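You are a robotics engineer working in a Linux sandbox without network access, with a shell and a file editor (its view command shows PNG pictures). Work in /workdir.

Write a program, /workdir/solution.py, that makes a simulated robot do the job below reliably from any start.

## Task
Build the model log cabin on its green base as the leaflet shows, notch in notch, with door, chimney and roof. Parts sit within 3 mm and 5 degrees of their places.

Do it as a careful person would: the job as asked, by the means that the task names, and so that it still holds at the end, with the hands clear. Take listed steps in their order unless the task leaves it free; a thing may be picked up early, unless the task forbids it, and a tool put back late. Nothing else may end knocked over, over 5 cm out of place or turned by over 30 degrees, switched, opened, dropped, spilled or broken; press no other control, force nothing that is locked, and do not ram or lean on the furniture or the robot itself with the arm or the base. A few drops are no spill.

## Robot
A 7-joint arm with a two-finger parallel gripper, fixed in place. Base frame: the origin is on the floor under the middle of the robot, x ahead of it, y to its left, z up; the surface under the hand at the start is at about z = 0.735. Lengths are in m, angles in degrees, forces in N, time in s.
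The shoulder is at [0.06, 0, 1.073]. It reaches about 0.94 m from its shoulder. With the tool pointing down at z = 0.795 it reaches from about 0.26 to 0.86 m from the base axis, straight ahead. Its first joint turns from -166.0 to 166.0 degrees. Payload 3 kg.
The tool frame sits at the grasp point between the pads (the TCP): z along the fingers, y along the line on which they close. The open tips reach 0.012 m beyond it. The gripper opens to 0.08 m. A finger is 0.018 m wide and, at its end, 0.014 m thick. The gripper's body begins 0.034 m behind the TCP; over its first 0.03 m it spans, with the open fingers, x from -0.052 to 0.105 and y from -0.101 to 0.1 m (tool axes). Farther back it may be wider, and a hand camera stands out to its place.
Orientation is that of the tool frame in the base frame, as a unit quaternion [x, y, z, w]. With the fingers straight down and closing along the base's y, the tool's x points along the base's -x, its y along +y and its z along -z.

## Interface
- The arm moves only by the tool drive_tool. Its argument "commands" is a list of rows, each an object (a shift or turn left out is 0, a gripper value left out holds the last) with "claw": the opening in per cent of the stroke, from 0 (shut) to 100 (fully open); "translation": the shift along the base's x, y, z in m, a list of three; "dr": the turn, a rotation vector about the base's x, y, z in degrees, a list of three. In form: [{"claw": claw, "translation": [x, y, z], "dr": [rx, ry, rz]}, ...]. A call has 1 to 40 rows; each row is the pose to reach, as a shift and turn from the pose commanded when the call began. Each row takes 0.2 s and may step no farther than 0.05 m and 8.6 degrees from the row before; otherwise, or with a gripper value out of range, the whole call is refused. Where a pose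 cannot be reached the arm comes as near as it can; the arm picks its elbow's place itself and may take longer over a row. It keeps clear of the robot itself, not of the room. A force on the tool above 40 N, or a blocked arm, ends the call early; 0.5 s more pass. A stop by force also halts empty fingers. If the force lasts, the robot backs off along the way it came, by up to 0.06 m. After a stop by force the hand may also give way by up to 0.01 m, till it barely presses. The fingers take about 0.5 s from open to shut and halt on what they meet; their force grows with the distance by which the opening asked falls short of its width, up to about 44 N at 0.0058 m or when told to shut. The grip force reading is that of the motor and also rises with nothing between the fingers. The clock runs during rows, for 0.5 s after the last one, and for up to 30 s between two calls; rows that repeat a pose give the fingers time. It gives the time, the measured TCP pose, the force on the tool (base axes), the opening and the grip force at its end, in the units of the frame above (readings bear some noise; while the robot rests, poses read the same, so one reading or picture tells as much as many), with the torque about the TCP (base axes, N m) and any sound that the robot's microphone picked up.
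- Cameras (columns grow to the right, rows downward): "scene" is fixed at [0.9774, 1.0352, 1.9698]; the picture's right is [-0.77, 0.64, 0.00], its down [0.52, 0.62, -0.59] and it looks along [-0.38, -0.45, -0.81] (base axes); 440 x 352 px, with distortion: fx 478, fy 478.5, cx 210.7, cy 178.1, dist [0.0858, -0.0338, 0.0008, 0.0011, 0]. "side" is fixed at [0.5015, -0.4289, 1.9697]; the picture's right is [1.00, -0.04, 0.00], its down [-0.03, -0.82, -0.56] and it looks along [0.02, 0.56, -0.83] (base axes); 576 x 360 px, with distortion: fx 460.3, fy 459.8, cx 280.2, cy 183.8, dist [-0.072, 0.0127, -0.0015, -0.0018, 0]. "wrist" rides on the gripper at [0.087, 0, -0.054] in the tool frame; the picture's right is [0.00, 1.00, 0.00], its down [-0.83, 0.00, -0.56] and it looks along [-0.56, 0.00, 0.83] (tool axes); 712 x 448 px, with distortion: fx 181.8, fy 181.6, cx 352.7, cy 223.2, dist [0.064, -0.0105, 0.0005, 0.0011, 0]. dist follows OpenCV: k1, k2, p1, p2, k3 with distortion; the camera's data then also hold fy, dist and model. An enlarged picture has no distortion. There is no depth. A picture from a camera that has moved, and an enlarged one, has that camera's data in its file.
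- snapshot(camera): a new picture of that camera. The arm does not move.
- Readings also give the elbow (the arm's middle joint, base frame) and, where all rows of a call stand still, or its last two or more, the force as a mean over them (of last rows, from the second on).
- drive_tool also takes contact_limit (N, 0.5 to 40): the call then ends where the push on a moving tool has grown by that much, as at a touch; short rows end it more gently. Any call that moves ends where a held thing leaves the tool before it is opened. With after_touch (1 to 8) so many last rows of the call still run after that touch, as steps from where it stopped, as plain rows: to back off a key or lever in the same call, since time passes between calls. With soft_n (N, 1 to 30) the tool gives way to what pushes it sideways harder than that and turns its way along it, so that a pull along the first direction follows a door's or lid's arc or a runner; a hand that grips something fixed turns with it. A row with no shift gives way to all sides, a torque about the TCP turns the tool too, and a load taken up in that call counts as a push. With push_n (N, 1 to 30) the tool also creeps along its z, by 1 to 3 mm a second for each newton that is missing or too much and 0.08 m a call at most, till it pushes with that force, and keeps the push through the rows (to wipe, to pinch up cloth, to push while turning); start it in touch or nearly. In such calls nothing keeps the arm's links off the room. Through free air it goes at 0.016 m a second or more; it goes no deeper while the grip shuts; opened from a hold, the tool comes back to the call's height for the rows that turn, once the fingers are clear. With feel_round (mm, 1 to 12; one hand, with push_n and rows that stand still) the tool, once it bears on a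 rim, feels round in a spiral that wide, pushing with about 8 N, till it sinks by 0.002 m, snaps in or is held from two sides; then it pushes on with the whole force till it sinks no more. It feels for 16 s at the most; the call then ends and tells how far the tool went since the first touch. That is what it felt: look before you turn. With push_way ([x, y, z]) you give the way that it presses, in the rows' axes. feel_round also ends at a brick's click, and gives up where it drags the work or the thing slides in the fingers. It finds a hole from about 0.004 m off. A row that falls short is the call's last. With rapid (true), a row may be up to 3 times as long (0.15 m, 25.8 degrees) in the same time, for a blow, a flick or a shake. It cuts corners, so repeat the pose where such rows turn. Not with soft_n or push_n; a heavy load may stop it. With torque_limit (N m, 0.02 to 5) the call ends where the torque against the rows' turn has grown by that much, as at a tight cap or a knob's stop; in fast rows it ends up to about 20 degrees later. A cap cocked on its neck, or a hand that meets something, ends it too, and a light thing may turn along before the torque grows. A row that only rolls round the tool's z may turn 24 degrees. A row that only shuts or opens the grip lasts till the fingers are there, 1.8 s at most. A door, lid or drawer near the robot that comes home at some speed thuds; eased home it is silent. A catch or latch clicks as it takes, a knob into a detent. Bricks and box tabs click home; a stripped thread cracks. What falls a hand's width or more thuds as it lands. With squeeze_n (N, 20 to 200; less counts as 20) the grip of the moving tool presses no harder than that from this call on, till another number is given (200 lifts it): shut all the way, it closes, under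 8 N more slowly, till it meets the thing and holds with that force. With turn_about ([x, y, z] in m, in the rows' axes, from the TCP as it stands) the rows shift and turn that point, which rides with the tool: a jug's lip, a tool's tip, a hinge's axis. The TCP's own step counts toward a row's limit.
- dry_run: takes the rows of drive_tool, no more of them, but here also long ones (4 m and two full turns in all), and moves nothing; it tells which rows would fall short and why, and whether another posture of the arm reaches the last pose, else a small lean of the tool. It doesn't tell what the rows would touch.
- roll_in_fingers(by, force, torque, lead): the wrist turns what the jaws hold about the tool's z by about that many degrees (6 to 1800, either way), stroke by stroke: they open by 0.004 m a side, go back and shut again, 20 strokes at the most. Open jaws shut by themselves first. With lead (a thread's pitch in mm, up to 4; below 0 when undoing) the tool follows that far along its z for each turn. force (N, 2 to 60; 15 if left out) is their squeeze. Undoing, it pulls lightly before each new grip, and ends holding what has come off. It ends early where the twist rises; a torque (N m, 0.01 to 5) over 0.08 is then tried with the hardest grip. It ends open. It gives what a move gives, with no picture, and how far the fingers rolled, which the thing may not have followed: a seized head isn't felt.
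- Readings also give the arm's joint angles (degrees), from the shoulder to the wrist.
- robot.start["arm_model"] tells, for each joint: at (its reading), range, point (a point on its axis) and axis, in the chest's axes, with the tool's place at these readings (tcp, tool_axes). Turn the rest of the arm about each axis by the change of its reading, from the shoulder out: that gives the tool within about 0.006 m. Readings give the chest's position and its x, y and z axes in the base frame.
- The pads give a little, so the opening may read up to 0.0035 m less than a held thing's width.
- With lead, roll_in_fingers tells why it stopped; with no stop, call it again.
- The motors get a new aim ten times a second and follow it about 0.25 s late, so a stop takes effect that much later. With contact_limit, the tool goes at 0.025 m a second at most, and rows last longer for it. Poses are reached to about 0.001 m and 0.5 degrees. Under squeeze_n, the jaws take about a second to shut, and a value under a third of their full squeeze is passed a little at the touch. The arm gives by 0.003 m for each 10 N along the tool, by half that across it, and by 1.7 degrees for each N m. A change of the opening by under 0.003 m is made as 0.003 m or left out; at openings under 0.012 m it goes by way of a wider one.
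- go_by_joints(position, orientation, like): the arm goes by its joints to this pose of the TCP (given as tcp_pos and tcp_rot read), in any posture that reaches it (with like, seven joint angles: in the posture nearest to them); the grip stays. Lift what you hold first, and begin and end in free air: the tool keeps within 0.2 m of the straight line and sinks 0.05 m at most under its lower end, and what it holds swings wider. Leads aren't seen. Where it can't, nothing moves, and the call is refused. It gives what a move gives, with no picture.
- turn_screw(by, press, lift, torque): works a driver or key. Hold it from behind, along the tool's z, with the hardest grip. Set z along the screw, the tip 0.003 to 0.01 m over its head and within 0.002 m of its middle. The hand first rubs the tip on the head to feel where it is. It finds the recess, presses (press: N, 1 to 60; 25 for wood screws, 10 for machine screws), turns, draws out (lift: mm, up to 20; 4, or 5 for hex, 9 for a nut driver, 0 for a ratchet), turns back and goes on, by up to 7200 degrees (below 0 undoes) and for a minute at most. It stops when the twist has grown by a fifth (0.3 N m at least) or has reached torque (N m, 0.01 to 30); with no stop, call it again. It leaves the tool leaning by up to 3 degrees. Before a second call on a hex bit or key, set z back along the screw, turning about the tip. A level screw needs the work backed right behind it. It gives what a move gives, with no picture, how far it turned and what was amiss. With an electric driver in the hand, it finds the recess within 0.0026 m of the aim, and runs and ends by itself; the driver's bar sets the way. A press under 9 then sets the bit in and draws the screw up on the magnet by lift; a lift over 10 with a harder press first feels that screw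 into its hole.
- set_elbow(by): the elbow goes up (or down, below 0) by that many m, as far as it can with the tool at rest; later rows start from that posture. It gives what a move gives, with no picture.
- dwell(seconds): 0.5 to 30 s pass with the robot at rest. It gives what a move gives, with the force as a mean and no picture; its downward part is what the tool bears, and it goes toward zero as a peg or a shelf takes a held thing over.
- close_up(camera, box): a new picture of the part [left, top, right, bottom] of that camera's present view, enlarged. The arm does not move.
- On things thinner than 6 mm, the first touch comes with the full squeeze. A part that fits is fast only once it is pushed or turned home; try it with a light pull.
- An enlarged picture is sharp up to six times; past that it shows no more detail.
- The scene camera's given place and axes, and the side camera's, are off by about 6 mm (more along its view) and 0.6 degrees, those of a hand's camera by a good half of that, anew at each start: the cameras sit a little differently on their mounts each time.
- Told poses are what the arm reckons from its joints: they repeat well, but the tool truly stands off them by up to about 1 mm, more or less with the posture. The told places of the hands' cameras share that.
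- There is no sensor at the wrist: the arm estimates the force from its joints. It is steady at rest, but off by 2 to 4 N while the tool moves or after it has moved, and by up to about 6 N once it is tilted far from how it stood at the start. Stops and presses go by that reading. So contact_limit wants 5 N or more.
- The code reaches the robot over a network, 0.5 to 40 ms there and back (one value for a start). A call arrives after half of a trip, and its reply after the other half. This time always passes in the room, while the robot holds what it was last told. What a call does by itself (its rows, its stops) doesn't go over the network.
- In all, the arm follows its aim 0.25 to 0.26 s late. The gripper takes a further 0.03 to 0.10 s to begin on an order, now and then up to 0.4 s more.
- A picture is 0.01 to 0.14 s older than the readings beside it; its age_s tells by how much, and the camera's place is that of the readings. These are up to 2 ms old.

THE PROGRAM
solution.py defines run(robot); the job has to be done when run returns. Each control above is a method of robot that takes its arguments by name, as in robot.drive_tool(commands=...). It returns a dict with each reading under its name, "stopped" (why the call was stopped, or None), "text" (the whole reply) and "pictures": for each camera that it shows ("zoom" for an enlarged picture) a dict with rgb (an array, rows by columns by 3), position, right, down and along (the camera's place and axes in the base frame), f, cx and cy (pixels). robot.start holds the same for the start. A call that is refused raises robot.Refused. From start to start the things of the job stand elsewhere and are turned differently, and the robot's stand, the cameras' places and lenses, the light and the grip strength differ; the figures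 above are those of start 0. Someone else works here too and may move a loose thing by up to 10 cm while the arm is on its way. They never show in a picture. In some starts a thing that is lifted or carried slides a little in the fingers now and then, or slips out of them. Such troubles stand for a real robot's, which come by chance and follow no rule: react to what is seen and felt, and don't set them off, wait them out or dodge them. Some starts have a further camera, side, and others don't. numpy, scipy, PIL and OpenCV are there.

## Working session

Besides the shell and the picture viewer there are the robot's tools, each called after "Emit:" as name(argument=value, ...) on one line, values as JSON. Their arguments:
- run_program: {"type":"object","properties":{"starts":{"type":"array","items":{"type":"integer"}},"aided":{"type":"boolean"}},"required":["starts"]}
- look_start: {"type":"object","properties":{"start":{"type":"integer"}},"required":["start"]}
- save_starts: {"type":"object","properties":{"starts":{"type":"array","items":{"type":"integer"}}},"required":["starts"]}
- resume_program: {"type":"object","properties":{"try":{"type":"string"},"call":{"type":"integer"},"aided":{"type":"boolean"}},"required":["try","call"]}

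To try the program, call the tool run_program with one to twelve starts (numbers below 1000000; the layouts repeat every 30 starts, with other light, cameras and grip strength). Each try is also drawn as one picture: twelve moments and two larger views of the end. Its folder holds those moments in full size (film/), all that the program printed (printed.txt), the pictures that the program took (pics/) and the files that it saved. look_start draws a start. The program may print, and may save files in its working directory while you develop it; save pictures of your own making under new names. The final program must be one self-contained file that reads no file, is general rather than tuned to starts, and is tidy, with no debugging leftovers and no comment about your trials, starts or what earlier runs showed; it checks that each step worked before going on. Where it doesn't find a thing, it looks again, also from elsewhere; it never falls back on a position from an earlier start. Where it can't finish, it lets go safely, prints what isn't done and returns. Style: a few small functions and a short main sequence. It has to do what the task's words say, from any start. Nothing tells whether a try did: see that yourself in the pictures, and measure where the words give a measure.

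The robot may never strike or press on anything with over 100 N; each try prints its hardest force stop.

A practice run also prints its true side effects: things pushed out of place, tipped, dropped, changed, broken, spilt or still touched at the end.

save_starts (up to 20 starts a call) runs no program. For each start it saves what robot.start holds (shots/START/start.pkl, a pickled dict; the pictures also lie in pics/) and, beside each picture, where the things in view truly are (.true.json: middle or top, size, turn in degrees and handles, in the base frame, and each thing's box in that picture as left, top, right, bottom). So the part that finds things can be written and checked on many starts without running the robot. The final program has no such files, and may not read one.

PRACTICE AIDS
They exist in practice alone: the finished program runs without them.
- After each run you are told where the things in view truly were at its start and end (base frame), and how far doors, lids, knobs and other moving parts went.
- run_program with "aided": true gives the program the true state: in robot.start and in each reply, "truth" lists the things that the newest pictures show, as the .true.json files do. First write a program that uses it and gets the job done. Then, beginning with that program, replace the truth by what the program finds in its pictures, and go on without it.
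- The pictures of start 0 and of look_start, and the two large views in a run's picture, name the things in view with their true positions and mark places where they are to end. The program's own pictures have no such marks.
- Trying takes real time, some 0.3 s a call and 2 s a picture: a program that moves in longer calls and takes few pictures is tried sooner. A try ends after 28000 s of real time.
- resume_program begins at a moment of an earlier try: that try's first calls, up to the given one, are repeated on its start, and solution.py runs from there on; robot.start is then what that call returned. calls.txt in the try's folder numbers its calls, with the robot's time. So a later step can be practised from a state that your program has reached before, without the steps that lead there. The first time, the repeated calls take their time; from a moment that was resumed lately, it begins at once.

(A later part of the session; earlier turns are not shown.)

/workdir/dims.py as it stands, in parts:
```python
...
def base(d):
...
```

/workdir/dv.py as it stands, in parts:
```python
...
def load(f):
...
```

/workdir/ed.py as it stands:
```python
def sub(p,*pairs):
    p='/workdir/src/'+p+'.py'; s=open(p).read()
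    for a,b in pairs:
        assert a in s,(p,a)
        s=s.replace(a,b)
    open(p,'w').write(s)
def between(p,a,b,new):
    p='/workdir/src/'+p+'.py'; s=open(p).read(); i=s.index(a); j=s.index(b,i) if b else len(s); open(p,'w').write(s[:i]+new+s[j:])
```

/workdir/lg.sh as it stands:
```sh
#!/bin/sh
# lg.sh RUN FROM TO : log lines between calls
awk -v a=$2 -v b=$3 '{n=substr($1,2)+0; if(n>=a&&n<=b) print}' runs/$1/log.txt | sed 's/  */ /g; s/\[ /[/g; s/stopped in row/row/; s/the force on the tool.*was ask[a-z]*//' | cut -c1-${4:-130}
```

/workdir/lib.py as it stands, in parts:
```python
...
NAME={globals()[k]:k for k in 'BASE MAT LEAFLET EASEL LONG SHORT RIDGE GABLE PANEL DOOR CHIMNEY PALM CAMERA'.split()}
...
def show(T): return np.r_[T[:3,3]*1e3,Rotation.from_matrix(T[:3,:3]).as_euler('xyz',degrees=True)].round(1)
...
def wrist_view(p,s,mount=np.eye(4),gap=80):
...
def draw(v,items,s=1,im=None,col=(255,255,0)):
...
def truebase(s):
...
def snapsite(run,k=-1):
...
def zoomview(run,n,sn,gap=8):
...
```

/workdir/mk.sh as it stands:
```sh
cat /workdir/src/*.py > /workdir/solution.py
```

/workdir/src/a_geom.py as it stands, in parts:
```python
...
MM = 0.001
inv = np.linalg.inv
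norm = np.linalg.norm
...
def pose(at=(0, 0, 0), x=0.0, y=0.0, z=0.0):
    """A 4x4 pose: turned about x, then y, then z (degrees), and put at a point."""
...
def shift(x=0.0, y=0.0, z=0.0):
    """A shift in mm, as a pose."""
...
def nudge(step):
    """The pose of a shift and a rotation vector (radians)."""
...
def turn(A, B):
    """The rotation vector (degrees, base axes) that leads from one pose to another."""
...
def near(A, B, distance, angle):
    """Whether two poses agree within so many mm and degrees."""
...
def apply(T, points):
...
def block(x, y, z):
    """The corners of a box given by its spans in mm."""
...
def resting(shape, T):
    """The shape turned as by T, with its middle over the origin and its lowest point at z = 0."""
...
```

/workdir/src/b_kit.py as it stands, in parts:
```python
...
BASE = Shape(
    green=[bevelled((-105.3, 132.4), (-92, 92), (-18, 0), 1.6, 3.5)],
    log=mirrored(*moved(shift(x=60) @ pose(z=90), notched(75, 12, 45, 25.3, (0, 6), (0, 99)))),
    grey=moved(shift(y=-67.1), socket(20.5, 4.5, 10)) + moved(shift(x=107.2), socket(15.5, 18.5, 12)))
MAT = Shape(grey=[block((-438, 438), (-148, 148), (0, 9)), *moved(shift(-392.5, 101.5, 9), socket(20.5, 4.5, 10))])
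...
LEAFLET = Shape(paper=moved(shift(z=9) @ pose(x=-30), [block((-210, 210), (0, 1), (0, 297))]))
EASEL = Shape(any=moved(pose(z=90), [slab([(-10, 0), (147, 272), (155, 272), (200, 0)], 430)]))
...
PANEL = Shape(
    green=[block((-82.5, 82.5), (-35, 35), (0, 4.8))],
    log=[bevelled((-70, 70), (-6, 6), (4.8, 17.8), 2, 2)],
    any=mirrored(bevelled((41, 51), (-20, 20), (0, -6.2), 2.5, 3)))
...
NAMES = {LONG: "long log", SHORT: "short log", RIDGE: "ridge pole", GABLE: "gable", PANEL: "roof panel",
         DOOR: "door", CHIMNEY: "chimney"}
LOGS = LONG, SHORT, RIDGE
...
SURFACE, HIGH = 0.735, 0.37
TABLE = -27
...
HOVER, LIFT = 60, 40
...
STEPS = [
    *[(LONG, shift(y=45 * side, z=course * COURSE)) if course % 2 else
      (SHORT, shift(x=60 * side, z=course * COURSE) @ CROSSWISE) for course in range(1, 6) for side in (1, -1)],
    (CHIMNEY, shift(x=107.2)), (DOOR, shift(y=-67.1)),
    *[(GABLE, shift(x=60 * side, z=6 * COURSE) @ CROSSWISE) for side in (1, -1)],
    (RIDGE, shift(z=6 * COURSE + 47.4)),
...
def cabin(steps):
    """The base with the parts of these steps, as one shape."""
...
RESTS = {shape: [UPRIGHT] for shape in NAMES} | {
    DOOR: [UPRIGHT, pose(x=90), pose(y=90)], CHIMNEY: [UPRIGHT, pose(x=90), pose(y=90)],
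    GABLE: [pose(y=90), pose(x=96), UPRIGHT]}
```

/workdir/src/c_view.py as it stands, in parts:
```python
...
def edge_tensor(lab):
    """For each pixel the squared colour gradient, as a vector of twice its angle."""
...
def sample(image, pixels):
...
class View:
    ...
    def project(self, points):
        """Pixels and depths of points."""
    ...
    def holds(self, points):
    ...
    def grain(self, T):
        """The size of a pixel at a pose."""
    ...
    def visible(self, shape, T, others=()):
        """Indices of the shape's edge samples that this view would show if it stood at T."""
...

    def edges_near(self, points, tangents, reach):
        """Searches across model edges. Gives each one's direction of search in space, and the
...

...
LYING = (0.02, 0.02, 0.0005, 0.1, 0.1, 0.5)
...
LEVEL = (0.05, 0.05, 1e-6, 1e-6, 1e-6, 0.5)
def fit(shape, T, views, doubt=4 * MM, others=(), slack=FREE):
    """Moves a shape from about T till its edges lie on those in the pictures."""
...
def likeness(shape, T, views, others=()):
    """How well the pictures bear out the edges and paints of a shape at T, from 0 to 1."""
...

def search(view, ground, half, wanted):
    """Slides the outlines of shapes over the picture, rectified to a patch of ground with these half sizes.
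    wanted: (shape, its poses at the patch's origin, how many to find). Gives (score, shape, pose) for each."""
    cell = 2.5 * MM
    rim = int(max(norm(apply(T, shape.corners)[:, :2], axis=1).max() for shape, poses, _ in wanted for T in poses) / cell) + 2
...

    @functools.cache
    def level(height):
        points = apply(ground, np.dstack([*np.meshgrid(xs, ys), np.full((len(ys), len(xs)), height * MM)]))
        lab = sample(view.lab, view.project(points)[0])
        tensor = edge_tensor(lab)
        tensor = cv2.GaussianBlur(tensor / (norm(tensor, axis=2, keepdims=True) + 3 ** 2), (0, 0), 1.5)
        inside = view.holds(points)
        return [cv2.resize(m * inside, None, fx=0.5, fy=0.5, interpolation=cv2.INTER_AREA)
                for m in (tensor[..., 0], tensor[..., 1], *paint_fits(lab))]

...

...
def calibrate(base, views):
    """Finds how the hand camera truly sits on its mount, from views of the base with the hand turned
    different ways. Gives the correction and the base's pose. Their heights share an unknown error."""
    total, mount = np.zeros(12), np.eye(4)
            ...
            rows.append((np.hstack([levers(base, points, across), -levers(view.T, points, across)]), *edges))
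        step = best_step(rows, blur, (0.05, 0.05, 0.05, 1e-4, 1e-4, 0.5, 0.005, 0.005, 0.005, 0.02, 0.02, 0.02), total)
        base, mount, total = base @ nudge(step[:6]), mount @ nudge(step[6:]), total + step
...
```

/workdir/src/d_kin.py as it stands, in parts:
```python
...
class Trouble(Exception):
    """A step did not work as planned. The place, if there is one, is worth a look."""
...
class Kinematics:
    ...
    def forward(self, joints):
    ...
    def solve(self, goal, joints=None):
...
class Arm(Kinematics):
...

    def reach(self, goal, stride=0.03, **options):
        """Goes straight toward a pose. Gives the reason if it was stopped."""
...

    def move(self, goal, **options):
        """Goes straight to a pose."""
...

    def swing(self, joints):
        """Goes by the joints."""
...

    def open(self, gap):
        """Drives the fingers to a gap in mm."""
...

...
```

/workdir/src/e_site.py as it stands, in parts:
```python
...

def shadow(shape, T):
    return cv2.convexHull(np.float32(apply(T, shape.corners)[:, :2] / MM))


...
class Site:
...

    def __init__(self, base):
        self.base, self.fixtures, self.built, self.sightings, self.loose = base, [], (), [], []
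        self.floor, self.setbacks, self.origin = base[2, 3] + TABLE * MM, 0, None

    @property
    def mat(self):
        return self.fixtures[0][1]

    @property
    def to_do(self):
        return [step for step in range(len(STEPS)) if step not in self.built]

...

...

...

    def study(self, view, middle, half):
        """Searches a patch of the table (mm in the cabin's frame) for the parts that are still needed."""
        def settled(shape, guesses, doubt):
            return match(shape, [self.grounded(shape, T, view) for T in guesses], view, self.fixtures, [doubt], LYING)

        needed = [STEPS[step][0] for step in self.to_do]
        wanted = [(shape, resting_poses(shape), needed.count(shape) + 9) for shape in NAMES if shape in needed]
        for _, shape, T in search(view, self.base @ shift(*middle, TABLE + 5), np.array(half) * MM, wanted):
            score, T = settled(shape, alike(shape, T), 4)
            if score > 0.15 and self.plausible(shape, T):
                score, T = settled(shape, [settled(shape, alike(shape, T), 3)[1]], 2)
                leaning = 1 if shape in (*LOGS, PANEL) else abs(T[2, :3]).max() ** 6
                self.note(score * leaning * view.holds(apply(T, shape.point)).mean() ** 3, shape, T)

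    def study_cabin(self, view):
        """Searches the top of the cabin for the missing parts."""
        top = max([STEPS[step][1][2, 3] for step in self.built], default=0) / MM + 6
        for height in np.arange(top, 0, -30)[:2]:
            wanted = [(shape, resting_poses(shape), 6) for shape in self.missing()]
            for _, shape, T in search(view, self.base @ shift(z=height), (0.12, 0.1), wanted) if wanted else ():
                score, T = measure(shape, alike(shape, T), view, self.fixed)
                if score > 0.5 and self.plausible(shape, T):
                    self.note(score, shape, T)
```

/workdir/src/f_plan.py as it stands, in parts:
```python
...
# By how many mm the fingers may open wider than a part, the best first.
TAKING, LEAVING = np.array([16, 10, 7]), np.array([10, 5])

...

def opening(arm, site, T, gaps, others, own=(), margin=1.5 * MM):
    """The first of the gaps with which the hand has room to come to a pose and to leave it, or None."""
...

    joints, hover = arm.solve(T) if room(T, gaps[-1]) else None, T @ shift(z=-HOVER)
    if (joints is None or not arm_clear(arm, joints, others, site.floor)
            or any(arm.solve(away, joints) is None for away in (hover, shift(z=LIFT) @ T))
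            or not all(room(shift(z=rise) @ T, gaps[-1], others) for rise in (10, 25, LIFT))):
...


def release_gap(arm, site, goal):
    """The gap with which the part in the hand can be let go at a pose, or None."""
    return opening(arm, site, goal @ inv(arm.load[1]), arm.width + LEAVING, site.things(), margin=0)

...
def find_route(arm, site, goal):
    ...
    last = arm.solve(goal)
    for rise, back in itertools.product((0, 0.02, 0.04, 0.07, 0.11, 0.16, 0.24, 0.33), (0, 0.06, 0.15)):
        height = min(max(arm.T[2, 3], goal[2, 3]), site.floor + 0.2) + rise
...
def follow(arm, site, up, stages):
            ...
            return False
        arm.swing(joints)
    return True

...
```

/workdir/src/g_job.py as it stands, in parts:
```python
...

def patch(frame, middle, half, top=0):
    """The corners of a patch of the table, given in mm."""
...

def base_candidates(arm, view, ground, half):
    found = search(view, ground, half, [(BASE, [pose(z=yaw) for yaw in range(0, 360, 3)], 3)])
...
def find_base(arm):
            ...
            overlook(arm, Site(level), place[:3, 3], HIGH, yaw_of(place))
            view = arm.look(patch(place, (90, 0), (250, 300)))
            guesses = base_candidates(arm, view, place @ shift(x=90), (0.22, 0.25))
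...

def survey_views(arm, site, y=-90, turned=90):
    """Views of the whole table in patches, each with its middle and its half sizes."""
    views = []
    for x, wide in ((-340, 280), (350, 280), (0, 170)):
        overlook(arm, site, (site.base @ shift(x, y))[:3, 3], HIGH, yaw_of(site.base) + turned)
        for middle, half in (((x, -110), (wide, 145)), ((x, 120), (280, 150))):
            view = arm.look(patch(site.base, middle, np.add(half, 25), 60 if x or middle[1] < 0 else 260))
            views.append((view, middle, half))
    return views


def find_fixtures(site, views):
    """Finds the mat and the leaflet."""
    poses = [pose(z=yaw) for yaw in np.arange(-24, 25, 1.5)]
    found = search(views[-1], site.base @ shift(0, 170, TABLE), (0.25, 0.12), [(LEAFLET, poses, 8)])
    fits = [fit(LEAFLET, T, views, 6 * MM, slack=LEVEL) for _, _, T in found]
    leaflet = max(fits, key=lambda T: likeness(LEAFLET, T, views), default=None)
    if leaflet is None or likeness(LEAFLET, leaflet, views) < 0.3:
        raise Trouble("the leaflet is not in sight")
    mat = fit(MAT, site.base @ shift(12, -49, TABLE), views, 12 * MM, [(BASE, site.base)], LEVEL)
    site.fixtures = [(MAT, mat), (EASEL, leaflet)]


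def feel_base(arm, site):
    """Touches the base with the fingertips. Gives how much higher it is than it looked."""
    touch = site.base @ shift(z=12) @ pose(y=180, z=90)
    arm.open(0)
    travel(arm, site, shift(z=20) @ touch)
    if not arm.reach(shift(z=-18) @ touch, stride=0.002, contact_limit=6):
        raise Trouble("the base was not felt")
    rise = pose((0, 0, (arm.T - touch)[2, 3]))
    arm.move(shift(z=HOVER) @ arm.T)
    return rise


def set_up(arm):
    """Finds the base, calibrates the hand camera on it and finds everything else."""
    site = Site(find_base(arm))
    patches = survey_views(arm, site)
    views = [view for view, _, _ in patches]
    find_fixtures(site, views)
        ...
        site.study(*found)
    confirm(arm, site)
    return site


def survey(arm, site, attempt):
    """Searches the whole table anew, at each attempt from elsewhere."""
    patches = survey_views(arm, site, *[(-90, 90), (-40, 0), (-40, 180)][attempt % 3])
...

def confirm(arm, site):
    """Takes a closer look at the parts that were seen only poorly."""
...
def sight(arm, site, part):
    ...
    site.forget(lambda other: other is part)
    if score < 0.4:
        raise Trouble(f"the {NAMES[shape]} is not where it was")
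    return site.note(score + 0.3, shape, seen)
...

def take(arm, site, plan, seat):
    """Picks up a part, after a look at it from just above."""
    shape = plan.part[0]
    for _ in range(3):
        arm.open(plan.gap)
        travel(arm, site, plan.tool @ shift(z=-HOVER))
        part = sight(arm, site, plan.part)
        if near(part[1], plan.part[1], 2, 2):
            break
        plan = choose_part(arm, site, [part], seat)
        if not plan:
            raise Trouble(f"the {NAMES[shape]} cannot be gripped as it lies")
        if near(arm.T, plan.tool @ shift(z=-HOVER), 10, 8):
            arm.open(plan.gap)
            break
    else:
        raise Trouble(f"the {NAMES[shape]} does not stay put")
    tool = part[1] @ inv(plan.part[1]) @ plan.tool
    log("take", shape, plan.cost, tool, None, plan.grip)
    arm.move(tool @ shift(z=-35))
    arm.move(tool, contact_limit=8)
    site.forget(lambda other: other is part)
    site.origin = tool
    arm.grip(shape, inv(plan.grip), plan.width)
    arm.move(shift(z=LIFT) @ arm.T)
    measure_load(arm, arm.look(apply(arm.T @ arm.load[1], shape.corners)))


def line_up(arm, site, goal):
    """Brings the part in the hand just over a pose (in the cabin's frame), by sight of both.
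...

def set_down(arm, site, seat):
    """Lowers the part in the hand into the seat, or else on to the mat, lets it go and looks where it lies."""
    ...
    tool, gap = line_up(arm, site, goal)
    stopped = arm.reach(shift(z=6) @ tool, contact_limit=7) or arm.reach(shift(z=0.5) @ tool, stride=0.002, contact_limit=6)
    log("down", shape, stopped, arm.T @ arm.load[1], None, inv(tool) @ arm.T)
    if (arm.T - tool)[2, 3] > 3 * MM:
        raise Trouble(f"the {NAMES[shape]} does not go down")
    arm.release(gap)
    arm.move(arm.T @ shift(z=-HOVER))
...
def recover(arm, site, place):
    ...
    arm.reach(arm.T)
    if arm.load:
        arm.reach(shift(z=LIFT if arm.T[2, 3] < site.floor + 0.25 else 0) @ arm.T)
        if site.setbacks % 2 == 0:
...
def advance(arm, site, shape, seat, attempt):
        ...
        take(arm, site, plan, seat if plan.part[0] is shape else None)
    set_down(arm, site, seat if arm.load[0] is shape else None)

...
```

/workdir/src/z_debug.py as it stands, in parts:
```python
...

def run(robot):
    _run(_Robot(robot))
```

View /workdir/tmp/ov.png

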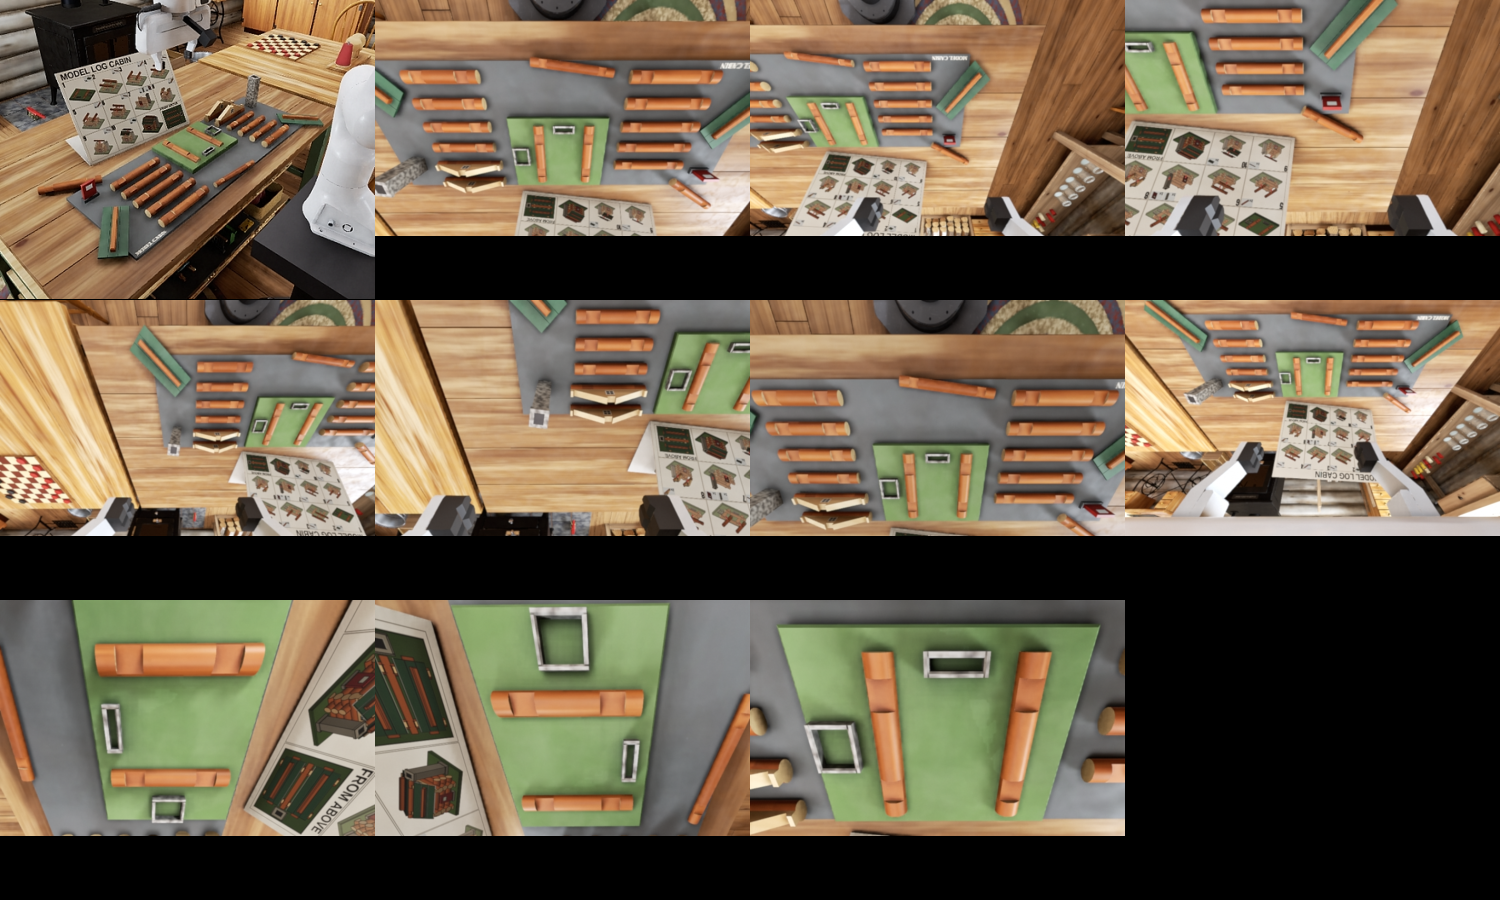

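```bash
cd /workdir && cat > t40.py <<'E'
exec(open('lib.py').read())
for run in sys.argv[1:]:
    s=int(run.split('start')[1]); Z=[load(f) for f in sorted(glob.glob(f'runs/{run}/pics/*zoom.png'))[:11]]
    V=[wrist_view(p,s) for p in Z[1:]]; B=truebase(s)
    sc,b=match(BASE,[B],V[0],(),[6],(0.05,0.05,0.02,1e-4,1e-4,0.5))
    m,b2=calibrate(b,V[1:])
    print(run,round(sc,2),show(inv(B)@b),show(inv(B)@b2),show(m),np.round([likeness(BASE,b2,[v]) for v in V[1:]],2))
E
python t40.py 038_start24 038_start1 038_start2 038_start3 038_start17; grep -h setup runs/038*/log.txt | sed 's/  */ /g'
```

```text
038_start24 0.55 [ 3.5 -1.   5.  -0.  -0.  -0.1] [-1.1  0.4 20.3  0.   0.  -0. ] [  3.5   7.4 -13.6  -0.3   0.1   0.1] [0.55 0.58 0.52 0.59 0.57 0.49 0.7  0.69 0.72]
038_start1 0.56 [ 0.4  5.1 -2.8 -0.  -0.  -0. ] [-0.8 -0.4  8.8  0.  -0.   0.1] [ -1.6   2.7 -13.1   0.1   0.3   0.1] [0.55 0.57 0.56 0.57 0.56 0.48 0.69 0.7  0.7 ]
038_start2 0.64 [-0.6  1.2 -1.1  0.   0.  -0. ] [-0.5  0.4  9.5  0.  -0.  -0.2] [ 0.7  4.8 -9.3 -0.1 -0.1  0.1] [0.64 0.7  0.62 0.69 0.64 0.55 0.76 0.76 0.77]
038_start3 0.62 [ 3.9  4.6 -3.3  0.  -0.   0. ] [-0.5  1.1  7.1  0.  -0.   0. ] [  2.5   4.  -11.8   0.    0.3   0.1] [0.59 0.62 0.57 0.6  0.61 0.53 0.71 0.69 0.73]
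038_start17 0.55 [-1.1 -1.4  3.8  0.  -0.   0.3] [-0.3  0.6 -2.6  0.   0.  -0. ] [-1.3  0.6  5.4  0.3 -0.   0.4] [0.6  0.63 0.53 0.61 0.58 0.52 0.7  0.72 0.71]
c42 setup 0 [530.6 357.9 762.6 0. -0. -44.9] [-1.5 -1.9 -6.3 0.1 0.3 0.1] 
c52 setup 0 [460. 427.9 762.3 0. 0. -45. ] [ 1.1 -0.3 -3.3 -0.3 -0. -0.1] 
c32 setup 0 [528.6 26.8 762.3 0. 0. -90. ] [-1.3 2.2 3. 0.3 -0. 0.4] 
c33 setup 0 [419.6 472.4 761.5 0. -0. -46.2] [ 0.7 -0.8 -1.1 -0.1 -0.1 0.1] 
c33 setup 0 [425.3 392.8 762.4 -0. -0. -44.9] [ 1. -0.6 9. -0. 0.3 -0.1] 
c34 setup 0 [529.1 77. 762.7 0. -0. -90. ] [ 2.5 0.3 -6.4 0. 0.3 0.1] 
c44 setup 0 [530.1 427.7 762.2 0. -0. -44.9] [-1.5 -0.8 -4.1 -0.5 0.2 -0.4] 
c38 setup 0 [389.5 498.3 762.4 0. -0. -45. ] [-3.3 0.4 -0.7 0.1 -0.2 0.3] 
c36 setup 0 [460.1 427.7 761.3 0. -0. -45. ] [-0.6 -1.2 -2.8 0.1 0. -0.1] 
c40 setup 0 [395.2 419.6 762.7 0. -0. -45. ] [-1.1 4.1 -5.9 -0.3 -0. 0.2] 
c34 setup 0 [494.8 463.6 762.5 0. 0. -44.9] [ 1. -0.8 2.6 -0.2 0.1 0.3] 
```

```bash
cd /workdir && python - <<'E'
from ed import *
# --- arm
between('d_kin','    def reach(self','    def move(self','''    def drive(self, poses, **options):
        """Goes through poses, one in each row, and rests at the last. Gives the reason if it was stopped."""
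        rows = [{"translation": (T - self.T)[:3, 3].tolist(), "dr": turn(self.T, T).tolist()} for T in [*poses, poses[-1]]]
        return self.call(self.robot.drive_tool, commands=rows, **options)

    def reach(self, goal, stride=0.03, **options):
        """Goes straight toward a pose. Gives the reason if it was stopped."""
        way, spin = (goal - self.T)[:3, 3], np.radians(turn(self.T, goal))
        count = int(max(norm(way) / stride, norm(spin) / 0.1)) + 1
        pivot = pose(self.T[:3, 3])
        return self.drive([pivot @ nudge(np.r_[way, spin] * (k + 1) / count) @ inv(pivot) @ self.T for k in range(count)], **options)

''')
between('d_kin','    def swing(self','    def open(self','''    def glide(self, joints):
        """Goes slowly along the way that the joints would take, so that a part that drops does not roll far.
        Gives whether it arrived."""
        goal = self.forward(joints)[0]
        count = min(int(max(norm((goal - self.T)[:3, 3]) / 0.011, norm(turn(self.T, goal)) / 4)) + 1, 39)
        if stopped := self.drive([self.forward(q)[0] for q in np.linspace(self.joints, joints, count + 1)[1:]]):
            raise Trouble(stopped)
        return near(self.T, goal, 5, 3)

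    def swing(self, joints):
        """Goes by the joints."""
        goal = self.forward(joints)[0]
        stopped = self.call(self.robot.go_by_joints, position=goal[:3, 3].tolist(), like=np.degrees(joints).tolist(),
                            orientation=Rotation.from_matrix(goal[:3, :3]).as_quat().tolist())
        if stopped:
            raise Trouble(stopped)

''')
# --- planning
sub('f_plan',('np.array([16, 10, 7]), np.array([10, 5])','np.array([16, 10, 7]), np.array([20, 10, 5])'),
('''def opening(arm''','''def handy(joints):
    """Whether the arm has a posture, with the elbow up, from which small moves of the tool need no great turns."""
    if joints is None:
        return False
    elbow, forearm, wrist = abs(np.degrees(joints[[2, 4, 5]]))
    return elbow < 35 and (wrist > 17 or forearm < 25)


def opening(arm'''),
('''    if (joints is None or not arm_clear(arm, joints, others, site.floor)
            or any(arm.solve(away, joints) is None for away in (hover, shift(z=LIFT) @ T))''','''    if (not handy(joints) or not arm_clear(arm, joints, others, site.floor)
            or not all(handy(arm.solve(away, joints)) for away in (hover, shift(z=LIFT) @ T))'''),
('''    return opening(arm, site, goal @ inv(arm.load[1]), arm.width + LEAVING, site.things(), margin=0)''',
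'''    tool, gaps = goal @ inv(arm.load[1]), arm.width + LEAVING
    return (opening(arm, site, tool, gaps[:2], site.things(), margin=2.5 * MM)
            or opening(arm, site, tool, gaps[1:], site.things(), margin=0))'''),
('for rise, back in itertools.product((0, 0.02, 0.04, 0.07, 0.11, 0.16, 0.24, 0.33), (0, 0.06, 0.15)):',
 'for rise, back in sorted(itertools.product((0, 0.02, 0.04, 0.07, 0.11, 0.16, 0.24, 0.33), (0, 0.06, 0.15)), key=sum):'),
('''        arm.swing(joints)
    return True''','''        if not (arm.load and arm.glide(joints)):
            arm.swing(joints)
    return True'''))
# --- seeing
sub('c_view',('''    def edges_near(self''','''    def unexplained(self, things):
        """An image that is 0 along the edges which these things show, and 1 elsewhere."""
        image = np.ones(self.lab.shape[:2], np.float32)
        for shape, T in things:
            index = self.visible(shape, T, things)
            dashes = shape.point[index, None] + 1.3 * MM * shape.tangent[index, None] * np.array([[-1], [1]])
            cv2.polylines(image, np.int32(self.project(apply(T, dashes))[0]), False, 0, int(3 * MM / self.grain(T)) + 1)
        return image

    def edges_near(self'''),
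('def search(view, ground, half, wanted):','def search(view, ground, half, wanted, known=()):'),
('''how many to find). Gives (score, shape, pose) for each."""
    cell = 2.5 * MM''','''how many to find). The edges of known things don't count.
    Gives (score, shape, pose) for each find."""
    cell, unexplained = 2.5 * MM, view.unexplained(known)'''),
('''        lab = sample(view.lab, view.project(points)[0])
        tensor = edge_tensor(lab)
''','''        lab, counts = (sample(image, view.project(points)[0]) for image in (view.lab, unexplained))
        tensor = edge_tensor(lab) * (counts[..., None] > 0.5)
'''),
('(0.05, 0.05, 0.05, 1e-4, 1e-4, 0.5, 0.005','(0.05, 0.05, 1e-6, 1e-4, 1e-4, 0.5, 0.005'),
('Their heights share an unknown error.','Both keep the error in the base\'s height.'))
# --- site
sub('e_site',('''def shadow(shape''','''@functools.cache
def leaning_poses(shape):
    tilts = [pose(y=pitch) for pitch in (0, 12, 24, 36, 48)] if shape in LOGS else [
        pose(x=x, y=y) for x, y in ((0, 0), (20, 0), (-20, 0), (0, 20), (0, -20))]
    return [resting(shape, pose(z=angle) @ tilt @ rest) for rest in RESTS[shape] for tilt in tilts for angle in range(0, 360, 6)]


def shadow(shape'''),
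('''    @property
    def to_do''','''    @property
    def table(self):
        """A frame on the table, under the place that the base has on the mat at first."""
        return self.mat @ shift(-12, 49) if self.fixtures else self.base @ shift(z=TABLE)

    @property
    def to_do'''))
between('e_site','    def study(self',None,'''    def study(self, view, middle, half):
        """Searches a patch of the table (its frame and half sizes) for the parts that are still needed."""
        def settled(shape, guesses, doubt):
            return match(shape, [self.grounded(shape, T, view) for T in guesses], view, self.fixtures, [doubt], LYING)

        needed = [STEPS[step][0] for step in self.to_do]
        wanted = [(shape, resting_poses(shape), needed.count(shape) + 9) for shape in NAMES if shape in needed]
        for _, shape, T in search(view, middle @ shift(z=5), np.array(half) * MM, wanted):
            score, T = settled(shape, alike(shape, T), 4)
            if score > 0.15 and self.plausible(shape, T):
                score, T = settled(shape, [settled(shape, alike(shape, T), 3)[1]], 2)
                leaning = 1 if shape in (*LOGS, PANEL) else abs(T[2, :3]).max() ** 6
                self.note(score * leaning * view.holds(apply(T, shape.point)).mean() ** 3, shape, T)

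    def rummage(self, view, middle, half):
        """Searches a patch of the table for missing parts that lie on other things or lean against them."""
        top = max([STEPS[step][1][2, 3] / MM for step in self.built], default=0) - TABLE
        known = [(cabin(self.built), self.base), *self.loose]
        for shape in self.missing():
            found = [match(shape, alike(shape, T), view, (), (2, 5)) for height in np.arange(9, top + 25, 20) for _, _, T
                     in search(view, middle @ shift(z=height), np.array(half) * MM, [(shape, leaning_poses(shape), 5)], known)]
            for _, T in sorted([sighting for sighting in found if self.plausible(shape, sighting[1])], key=lambda s: -s[0])[:4]:
                score, T = measure(shape, [T], view, self.fixed)
                if score > 0.4 and self.plausible(shape, T):
                    self.note(score, shape, T)
''')
sub('e_site',('for shape in self.missing():','for shape in [shape for shape in NAMES if shape in self.missing()]:'))
# --- job
between('g_job','def patch(','def base_candidates','''def patch(middle, half, top=27):
    """The corners of the space over a patch of the table, given by its frame and its sizes in mm."""
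    return apply(middle, block((-half[0], half[0]), (-half[1], half[1]), (0, top)))


''')
sub('g_job',('arm.look(patch(place, (90, 0), (250, 300)))','arm.look(patch(place @ shift(x=90, z=TABLE), (250, 300)))'))
between('g_job','def survey_views','def confirm','''def survey_views(arm, site, y=-90, turned=90):
    """Views of the whole table in patches, each with its frame and its half sizes."""
    views = []
    for x, wide in ((-340, 280), (350, 280), (0, 170)):
        overlook(arm, site, (site.table @ shift(x, y, -TABLE))[:3, 3], HIGH, yaw_of(site.table) + turned)
        for row, half in ((-110, (wide, 145)), (120, (280, 150))):
            middle = site.table @ shift(x, row)
            views.append((arm.look(patch(middle, np.add(half, 25), 90 if x or row < 0 else 290)), middle, half))
    return views


def find_fixtures(site, views):
    """Finds the mat and the leaflet."""
    def best(shape, guesses, doubt, name):
        fits = [fit(shape, T, views, doubt * MM, [(BASE, site.base)], LEVEL) for T in guesses]
        score, T = max([(0, None), *[(likeness(shape, T, views), T) for T in fits]], key=lambda found: found[0])
        log("fixture", shape, score, site.base if T is None else T)
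        if score < 0.2:
            raise Trouble(f"the {name} is not in sight")
        return T

    level = site.base @ shift(z=TABLE)
    around = itertools.product(range(-90, 91, 45), range(-100, 101, 25))
    mat = best(MAT, [level @ shift(12 + x, y - 49) for x, y in around], 14, "mat")
    poses = [pose(z=yaw) for yaw in np.arange(-24, 25, 1.5)]
    found = search(views[-1], mat @ shift(-12, 219), (0.25, 0.12), [(LEAFLET, poses, 8)])
    site.fixtures = [(MAT, mat), (EASEL, best(LEAFLET, [T for _, _, T in found], 6, "leaflet"))]


def feel_base(arm, site):
    """Touches the base with the fingertips. Gives how much higher it is than it looked."""
    touch = site.base @ shift(z=12) @ pose(y=180, z=90)
    arm.open(0)
    travel(arm, site, shift(z=30) @ touch)
    felt = arm.reach(shift(z=-25) @ touch, stride=0.002, contact_limit=6)
    rise = pose((0, 0, (arm.T - touch)[2, 3]))
    arm.move(shift(z=HOVER) @ arm.T)
    if not felt:
        raise Trouble("the base was not felt")
    return rise


def base_view(arm, site, yaw):
    travel(arm, site, site.base @ shift(13, -30, 170) @ pose(y=180, z=yaw) @ shift(x=-30))
    return arm.look(apply(site.base, BASE.corners))


def gauge(arm, site, views):
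    """Calibrates the hand camera and these views of it on the base, by sight and by touch. Gives how the base rose."""
    views = [*views, *[base_view(arm, site, yaw) for yaw in (0, 180, 90)]]
    arm.mount, site.base = calibrate(site.base, views)
    rise = feel_base(arm, site)
    arm.mount, site.base = arm.mount @ inv(views[-1].T) @ rise @ views[-1].T, rise @ site.base
    site.fixtures = [(shape, rise @ T) for shape, T in site.fixtures]
    for view in views:
        view.T = rise @ view.T
    if min(likeness(BASE, site.base, [view]) for view in [*views[-5:], base_view(arm, site, 90)]) < 0.35:
        raise Trouble("the base has not stayed in its place")
    return rise


def set_up(arm):
    """Finds the base, calibrates the hand camera on it and finds everything else."""
    arm.mount = np.eye(4)
    site = Site(find_base(arm))
    patches = survey_views(arm, site)
    views = [view for view, _, _ in patches]
    find_fixtures(site, views)
    rise = gauge(arm, site, views)
    find_fixtures(site, views)
    for view, middle, half in patches[:-1]:
        site.study(view, rise @ middle, half)
    confirm(arm, site)
    if site.missing():
        survey(arm, site, 1)
    return site


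def survey(arm, site, attempt):
    """Searches the whole table anew, at each attempt from elsewhere, and the cabin too if parts are still missing."""
    patches = survey_views(arm, site, *[(-90, 90), (-40, 0), (-40, 180)][attempt % 3])
    site.forget(lambda part: not site.on_base(part))
    for found in patches[:-1]:
        site.study(*found)
    confirm(arm, site)
    for x in (0, -280, 280):
        if site.missing():
            look_around(arm, site, (site.base @ shift(x))[:3, 3], 170, 90 * (attempt % 4))


def look_around(arm, site, point, half=150, turned=0):
    """Looks closely at the table round a point, and replaces what was known of the parts there."""
    heading = np.degrees(np.arctan2(*(point - arm.shoulder)[1::-1]))
    middle = pose((*point[:2], site.floor), z=yaw_of(site.base))
    overlook(arm, site, (middle @ shift(z=-TABLE))[:3, 3], 0.11 + half * MM, heading + turned)
    view = arm.look(patch(middle, (half + 70, half + 70), 70))
    site.forget(lambda part: np.all(abs(apply(inv(middle) @ part[1], part[0].middle)[:2]) < (half - 10) * MM)
                and likeness(*part, [view], site.fixed) < 0.5)
    site.study(view, middle, (half, half))
    if half > 60:
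        site.weed()
        site.rummage(view, middle, (half, half))


''')
sub('e_site',('''        self.floor, self.setbacks, self.origin = base[2, 3] + TABLE * MM, 0, None
''','''        self.setbacks, self.origin = 0, None

    @property
    def floor(self):
        return self.table[2, 3]
'''))
sub('g_job',('    if score < 0.4:\n        raise Trouble(f"the {NAMES[shape]} is not where it was")','    if score < 0.4 or not site.plausible(shape, seen):\n        raise Trouble(f"the {NAMES[shape]} is not where it was")'))
between('g_job','def take(','def line_up','''def take(arm, site, plan, seat):
    """Picks up a part, after a look at it from just above. Leaves it where it turns out not to be grippable."""
    shape = plan.part[0]
    for _ in range(4):
        arm.open(plan.gap)
        travel(arm, site, plan.tool @ shift(z=-HOVER))
        part = sight(arm, site, plan.part)
        tool = part[1] @ plan.grip
        if near(tool, plan.tool, 8, 5) and opening(arm, site, tool, [plan.gap], site.things(part), [part], MM):
            break
        if not (plan := choose_part(arm, site, [part], seat)):
            site.setbacks += 1
            return
    else:
        raise Trouble(f"the {NAMES[shape]} does not stay put")
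    log("take", shape, plan.cost, tool, None, plan.grip)
    arm.move(tool @ shift(z=-35))
    arm.move(tool, contact_limit=8)
    site.forget(lambda other: other is part)
    site.origin = tool
    arm.grip(shape, inv(plan.grip), plan.width)
    arm.move(shift(z=LIFT) @ arm.T, stride=0.014)
    measure_load(arm, arm.look(apply(arm.T @ arm.load[1], shape.corners)))


''')
sub('g_job',('''    stopped = arm.reach(shift(z=6) @ tool, contact_limit=7) or arm.reach(shift(z=0.5) @ tool, stride=0.002, contact_limit=6)
    log("down", shape, stopped, arm.T @ arm.load[1], None, inv(tool) @ arm.T)
    if (arm.T - tool)[2, 3] > 3 * MM:
        raise Trouble(f"the {NAMES[shape]} does not go down")
''','''    lower(arm, tool)
'''),
('''def set_down(''','''def lower(arm, tool):
    """Lowers the part in the hand by feel. Where it catches on the edge of a notch, it is tried a little to either side."""
    def height():
        log("down", arm.load[0], aside, arm.T @ arm.load[1], None, inv(tool) @ arm.T)
        return (arm.T - tool)[2, 3] / MM

    along, aside = (tool @ arm.load[1])[:3, 0] * MM, 0
    if not arm.reach(shift(z=6) @ tool, contact_limit=7):
        arm.reach(shift(z=0.5) @ tool, stride=0.002, contact_limit=6)
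    if 1.5 < height() < 5:
        for _ in range(2):
            arm.reach(shift(z=6) @ tool)
        arm.reach(tool, stride=0.002)
        for step in (0.7, -1.4, 2.1, -2.8, 3.5, -4.2):
            if height() < 1.2:
                break
            up, over = shift(z=3) @ arm.T, pose(along * step) @ arm.T
            arm.drive([up, up, shift(z=3) @ over, shift(z=3) @ over, over])
            aside += step
    if height() > 3:
        raise Trouble(f"the {NAMES[arm.load[0]]} does not go down")


def set_down('''),
('''    set_down(arm, site, seat if arm.load[0] is shape else None)''','''    if arm.load:
        set_down(arm, site, seat if arm.load[0] is shape else None)'''),
('''        confirm(arm, site)


def in_the_way''','''        confirm(arm, site)
        if site.missing():
            survey(arm, site, site.setbacks)


def in_the_way'''),
('''def run(robot):
    arm, site = Arm(robot), None
    try:
        site = set_up(arm)''','''def persist(action, *arguments):
    """Tries an action up to three times."""
    for _ in range(2):
        try:
            return action(*arguments)
        except Trouble as trouble:
            print(f"Trying again: {trouble}")
    return action(*arguments)


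def run(robot):
    arm, site = Arm(robot), None
    try:
        site = persist(set_up, arm)'''))
E
grep -n "site.floor\|self.floor" src/*.py | wc -l; grep -n "floor" src/z_debug.py lib.py; sh mk.sh; cat t11.py
```

```text
13
src/z_debug.py:87:    site.fixtures, site.built = [(globals()[k], pose((*T[:2, 3], site.floor), z=yaw_of(T))) for k, T in snap["fixtures"]], tuple(range(snap["built"]))
exec(open('lib.py').read())
for run in sys.argv[1:]:
    s=int(run.split('start')[1]); F=sorted(glob.glob(f'runs/{run}/pics/*zoom.png'))
    P=[load(f) for f in F[2:8]]; n=pickle.load(open(f'runs/{run}/snaps.pkl','rb'))[0]; m,B=n['mount'],n['base']
    V=[wrist_view(p,s,m) for p in P]; t0=time.time()
    S=Site(B); S.fixtures=[(globals()[k],T) for k,T in n['fixtures']]
    PP=[p for x,w in ((-340,280),(350,280),(0,170)) for p in (((x,-110),(w,145)),((x,120),(280,150)))]
    for v,p in zip(V,PP[:-1]): S.study(v,*p)
    out=[f'== {s} {len(S.loose)} {len(S.sightings)} {time.time()-t0:.0f}s']
    for lk,part in S.sightings:
        sh,T=part; c=apply(T,sh.middle); tr=[np.array(t['centre']) for t in truth(s%30) if KIND.get(t['name']) is sh]
        e=(min([c-x for x in tr],key=norm)*1e3).round(1) if tr else [0]
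        if S.holds(part):
            if norm(e)>4 or lk<.4 or abs(T[2,2])<.9: out.append(f" {NAME[sh]} {lk:.2f} {show(inv(B)@T)} {e}")
        elif lk>.4 and all(overlap(part,o)<.35 for o in S.loose): out.append(f"   false {NAME[sh]} {lk:.2f} {show(inv(B)@T)}")
    print('\n'.join(out),flush=True)
```

```bash
cd /workdir && python - <<'E'
from ed import *
sub('g_job',('''    level = site.base @ shift(z=TABLE)
    around = itertools.product(range(-90, 91, 45), range(-100, 101, 25))
    mat = best(MAT, [level @ shift(12 + x, y - 49) for x, y in around], 14, "mat")''',
'''    around = [(0, 0)] if site.fixtures else itertools.product(range(-90, 91, 45), range(-100, 101, 25))
    mat = best(MAT, [site.table @ shift(12 + x, y - 49) for x, y in around], 14, "mat")'''))
E
cat > t41.py <<'E'
exec(open('lib.py').read())
def log(tag,shape,score,T,*a): print(' ',NAME[shape],round(score,2),show(inv(B)@T),end='')
for run in sys.argv[1:]:
    s=int(run.split('start')[1]); Z=[load(f) for f in sorted(glob.glob(f'runs/{run}/pics/*zoom.png'))[:11]]
    V=[wrist_view(p,s) for p in Z[1:]]; B=truebase(s)
    sc,b=match(BASE,[B],V[0],(),[6],(0.05,0.05,0.02,1e-4,1e-4,0.5))
    S=Site(b@shift(70,-60)@pose(z=4)); t0=time.time(); find_fixtures(S,V[1:7]); print(' %.0fs'%(time.time()-t0))
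    m,b2=calibrate(b,V[1:]); print(show(inv(B)@b2),show(m),np.round([likeness(BASE,b2,[v]) for v in V[1:]],2))
E
python t41.py 038_start24 038_start1 038_start2 038_start3 038_start10; ./lg.sh 038_start3 368 600 | head; ls runs/038_start3/pics/*zoom.png | wc -l
```

```text
  MAT 0.3 [ 16.2 -49.4 -22.   -0.   -0.   -0. ]  LEAFLET 0.65 [-78.9 148.9 -22.   -0.   -0.   -7.5] 8s
[-1.1  0.4  5.   0.  -0.  -0. ] [ 3.5 -1.2 -1.  -0.3  0.1  0.1] [0.55 0.58 0.52 0.59 0.57 0.49 0.7  0.69 0.71]
  MAT 0.26 [ 12.2 -43.  -29.8  -0.   -0.   -0.1]  LEAFLET 0.62 [-67.7 151.7 -29.8  -0.   -0.    3.3] 8s
[-0.8 -0.4 -2.8  0.  -0.   0.1] [-1.5 -3.7 -3.5  0.1  0.3  0.1] [0.55 0.57 0.56 0.57 0.56 0.48 0.69 0.7  0.7 ]
  MAT 0.28 [ 11.2 -47.2 -28.1   0.    0.    0.1]  LEAFLET 0.7 [-54.1 171.2 -28.1   0.    0.   -8.1] 7s
[-0.5  0.4 -1.1  0.  -0.  -0.1] [ 0.7 -1.2 -0.5 -0.1 -0.1  0.1] [0.64 0.7  0.62 0.69 0.64 0.55 0.76 0.76 0.77]
  MAT 0.25 [ 15.4 -43.6 -30.3   0.   -0.   -0. ]  LEAFLET 0.64 [  1.3 160.2 -30.3   0.   -0.   -4.9] 7s
[-0.5  1.1 -3.3  0.  -0.   0. ] [ 2.5 -1.9 -3.1  0.   0.3  0.1] [0.59 0.62 0.57 0.6  0.61 0.53 0.71 0.69 0.73]
  MAT 0.3 [ 12.  -48.9 -29.2  -0.    0.   -0.2]  LEAFLET 0.59 [-51.3 135.9 -29.2  -0.    0.    0.1] 6s
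[-0.5 -0.1 -2.2  0.   0.   0. ] [ 1.1 -1.7 -1.2 -0.3 -0.  -0.1] [0.56 0.63 0.49 0.56 0.52 0.46 0.69 0.68 0.69]
c368 ! go_by_joints the held thing left the tool; the commanded pose is now the measured o [-0.5, -0.9, 1.5] 0.0 []
c368 Trying again: the long log slipped out of the fingers
c397 Trying again: no long log is in sight
c423 sight long log 0.3 [-598. -8.8 -14.8 -20.1 2. 90.6] pic97
c423 Trying again: the long log is not where it was
c455 sight long log 0.24 [-440.7 -27.3 -20.4 32.8 1.7 89.8] pic109
c455 Trying again: the long log is not where it was
c489 Trying again: no long log is in sight
c520 Trying again: no long log is in sight
c523 Not done: the long log could not be seated
136
```

```bash
cd /workdir && python - <<'E'
from ed import *
sub('g_job',('def best(shape, guesses, doubt, name):','def best(shape, guesses, doubt, least, name):'),('if score < 0.2:\n            raise Trouble(f"the {name}','if score < least:\n            raise Trouble(f"the {name}'),
('14, "mat")','14, 0.1, "mat")'),('6, "leaflet")','6, 0.3, "leaflet")'))
E
cat > t42.py <<'E'
exec(open('lib.py').read())
run=sys.argv[1]; shape=globals()[sys.argv[2]]; ims=[]
for n in map(int,sys.argv[3:]):
    S,sn=snapsite(run); S.forget(lambda p:p[0] is shape); v=zoomview(run,n,sn,8); t0=time.time()
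    ray=v.T[:3,:3]@np.r_[(np.array(v.lab.shape[1::-1])/2-v.centre)/v.f,1]; c=v.T[:3,3]+ray*(S.floor-v.T[2,3])/ray[2]
    k=len(S.sightings); S.rummage(v,S.table,(170,170))
    print(n,show(inv(S.base)@pose(c))[:2],'%.0fs'%(time.time()-t0),[(round(sc,2),show(inv(S.base)@p[1]).tolist()) for sc,p in S.sightings[k:]])
    im=draw(v,S.parts(shape)); ims.append(cv2.resize(im,(750,int(750*im.shape[0]/im.shape[1])),interpolation=cv2.INTER_AREA)[:480])
out=np.zeros((480*((len(ims)+1)//2),1500,3),np.uint8)
for n,i in enumerate(ims): out[n//2*480:n//2*480+i.shape[0],n%2*750:n%2*750+750]=i
cv2.imwrite('tmp/ov.png',out)
E
python t42.py 038_start3 LONG 78 79 87 88
```

```text
78 [-98.9   0.5] 13s [(np.float64(0.55), [-114.0, -17.7, 35.8, 81.2, 30.0, 147.0]), (np.float64(0.49), [156.8, 98.9, 113.4, 22.0, 34.0, 49.0])]
79 [-333.5  -33.7] 11s [(np.float64(0.57), [-121.8, -29.9, 105.4, -106.2, 48.0, 36.1]), (np.float64(0.59), [-109.8, -31.6, 106.3, -31.9, 51.1, 31.8]), (np.float64(0.51), [-146.7, -48.8, 139.4, 66.3, 47.6, 36.7]), (np.float64(0.45), [-112.9, -16.3, 35.0, 33.4, 29.4, 148.1])]
87 [-88.7  -5.4] 11s [(np.float64(0.64), [-113.5, -18.0, 38.0, 85.3, 30.1, 147.2]), (np.float64(0.64), [-113.5, -17.9, 38.1, 85.3, 30.1, 147.3]), (np.float64(0.47), [-108.1, 20.6, 73.5, 10.2, 48.7, 178.1]), (np.float64(0.46), [-114.9, 21.2, 65.7, 0.7, 48.8, 177.9])]
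88 [-0.1 83.3] 13s [(np.float64(0.51), [-163.2, 124.3, 107.8, -22.6, 36.4, 126.2]), (np.float64(0.5), [-166.6, 128.9, 103.5, -22.3, 36.3, 126.2]), (np.float64(0.57), [-113.8, -18.0, 36.0, 81.7, 30.3, 146.8])]
```

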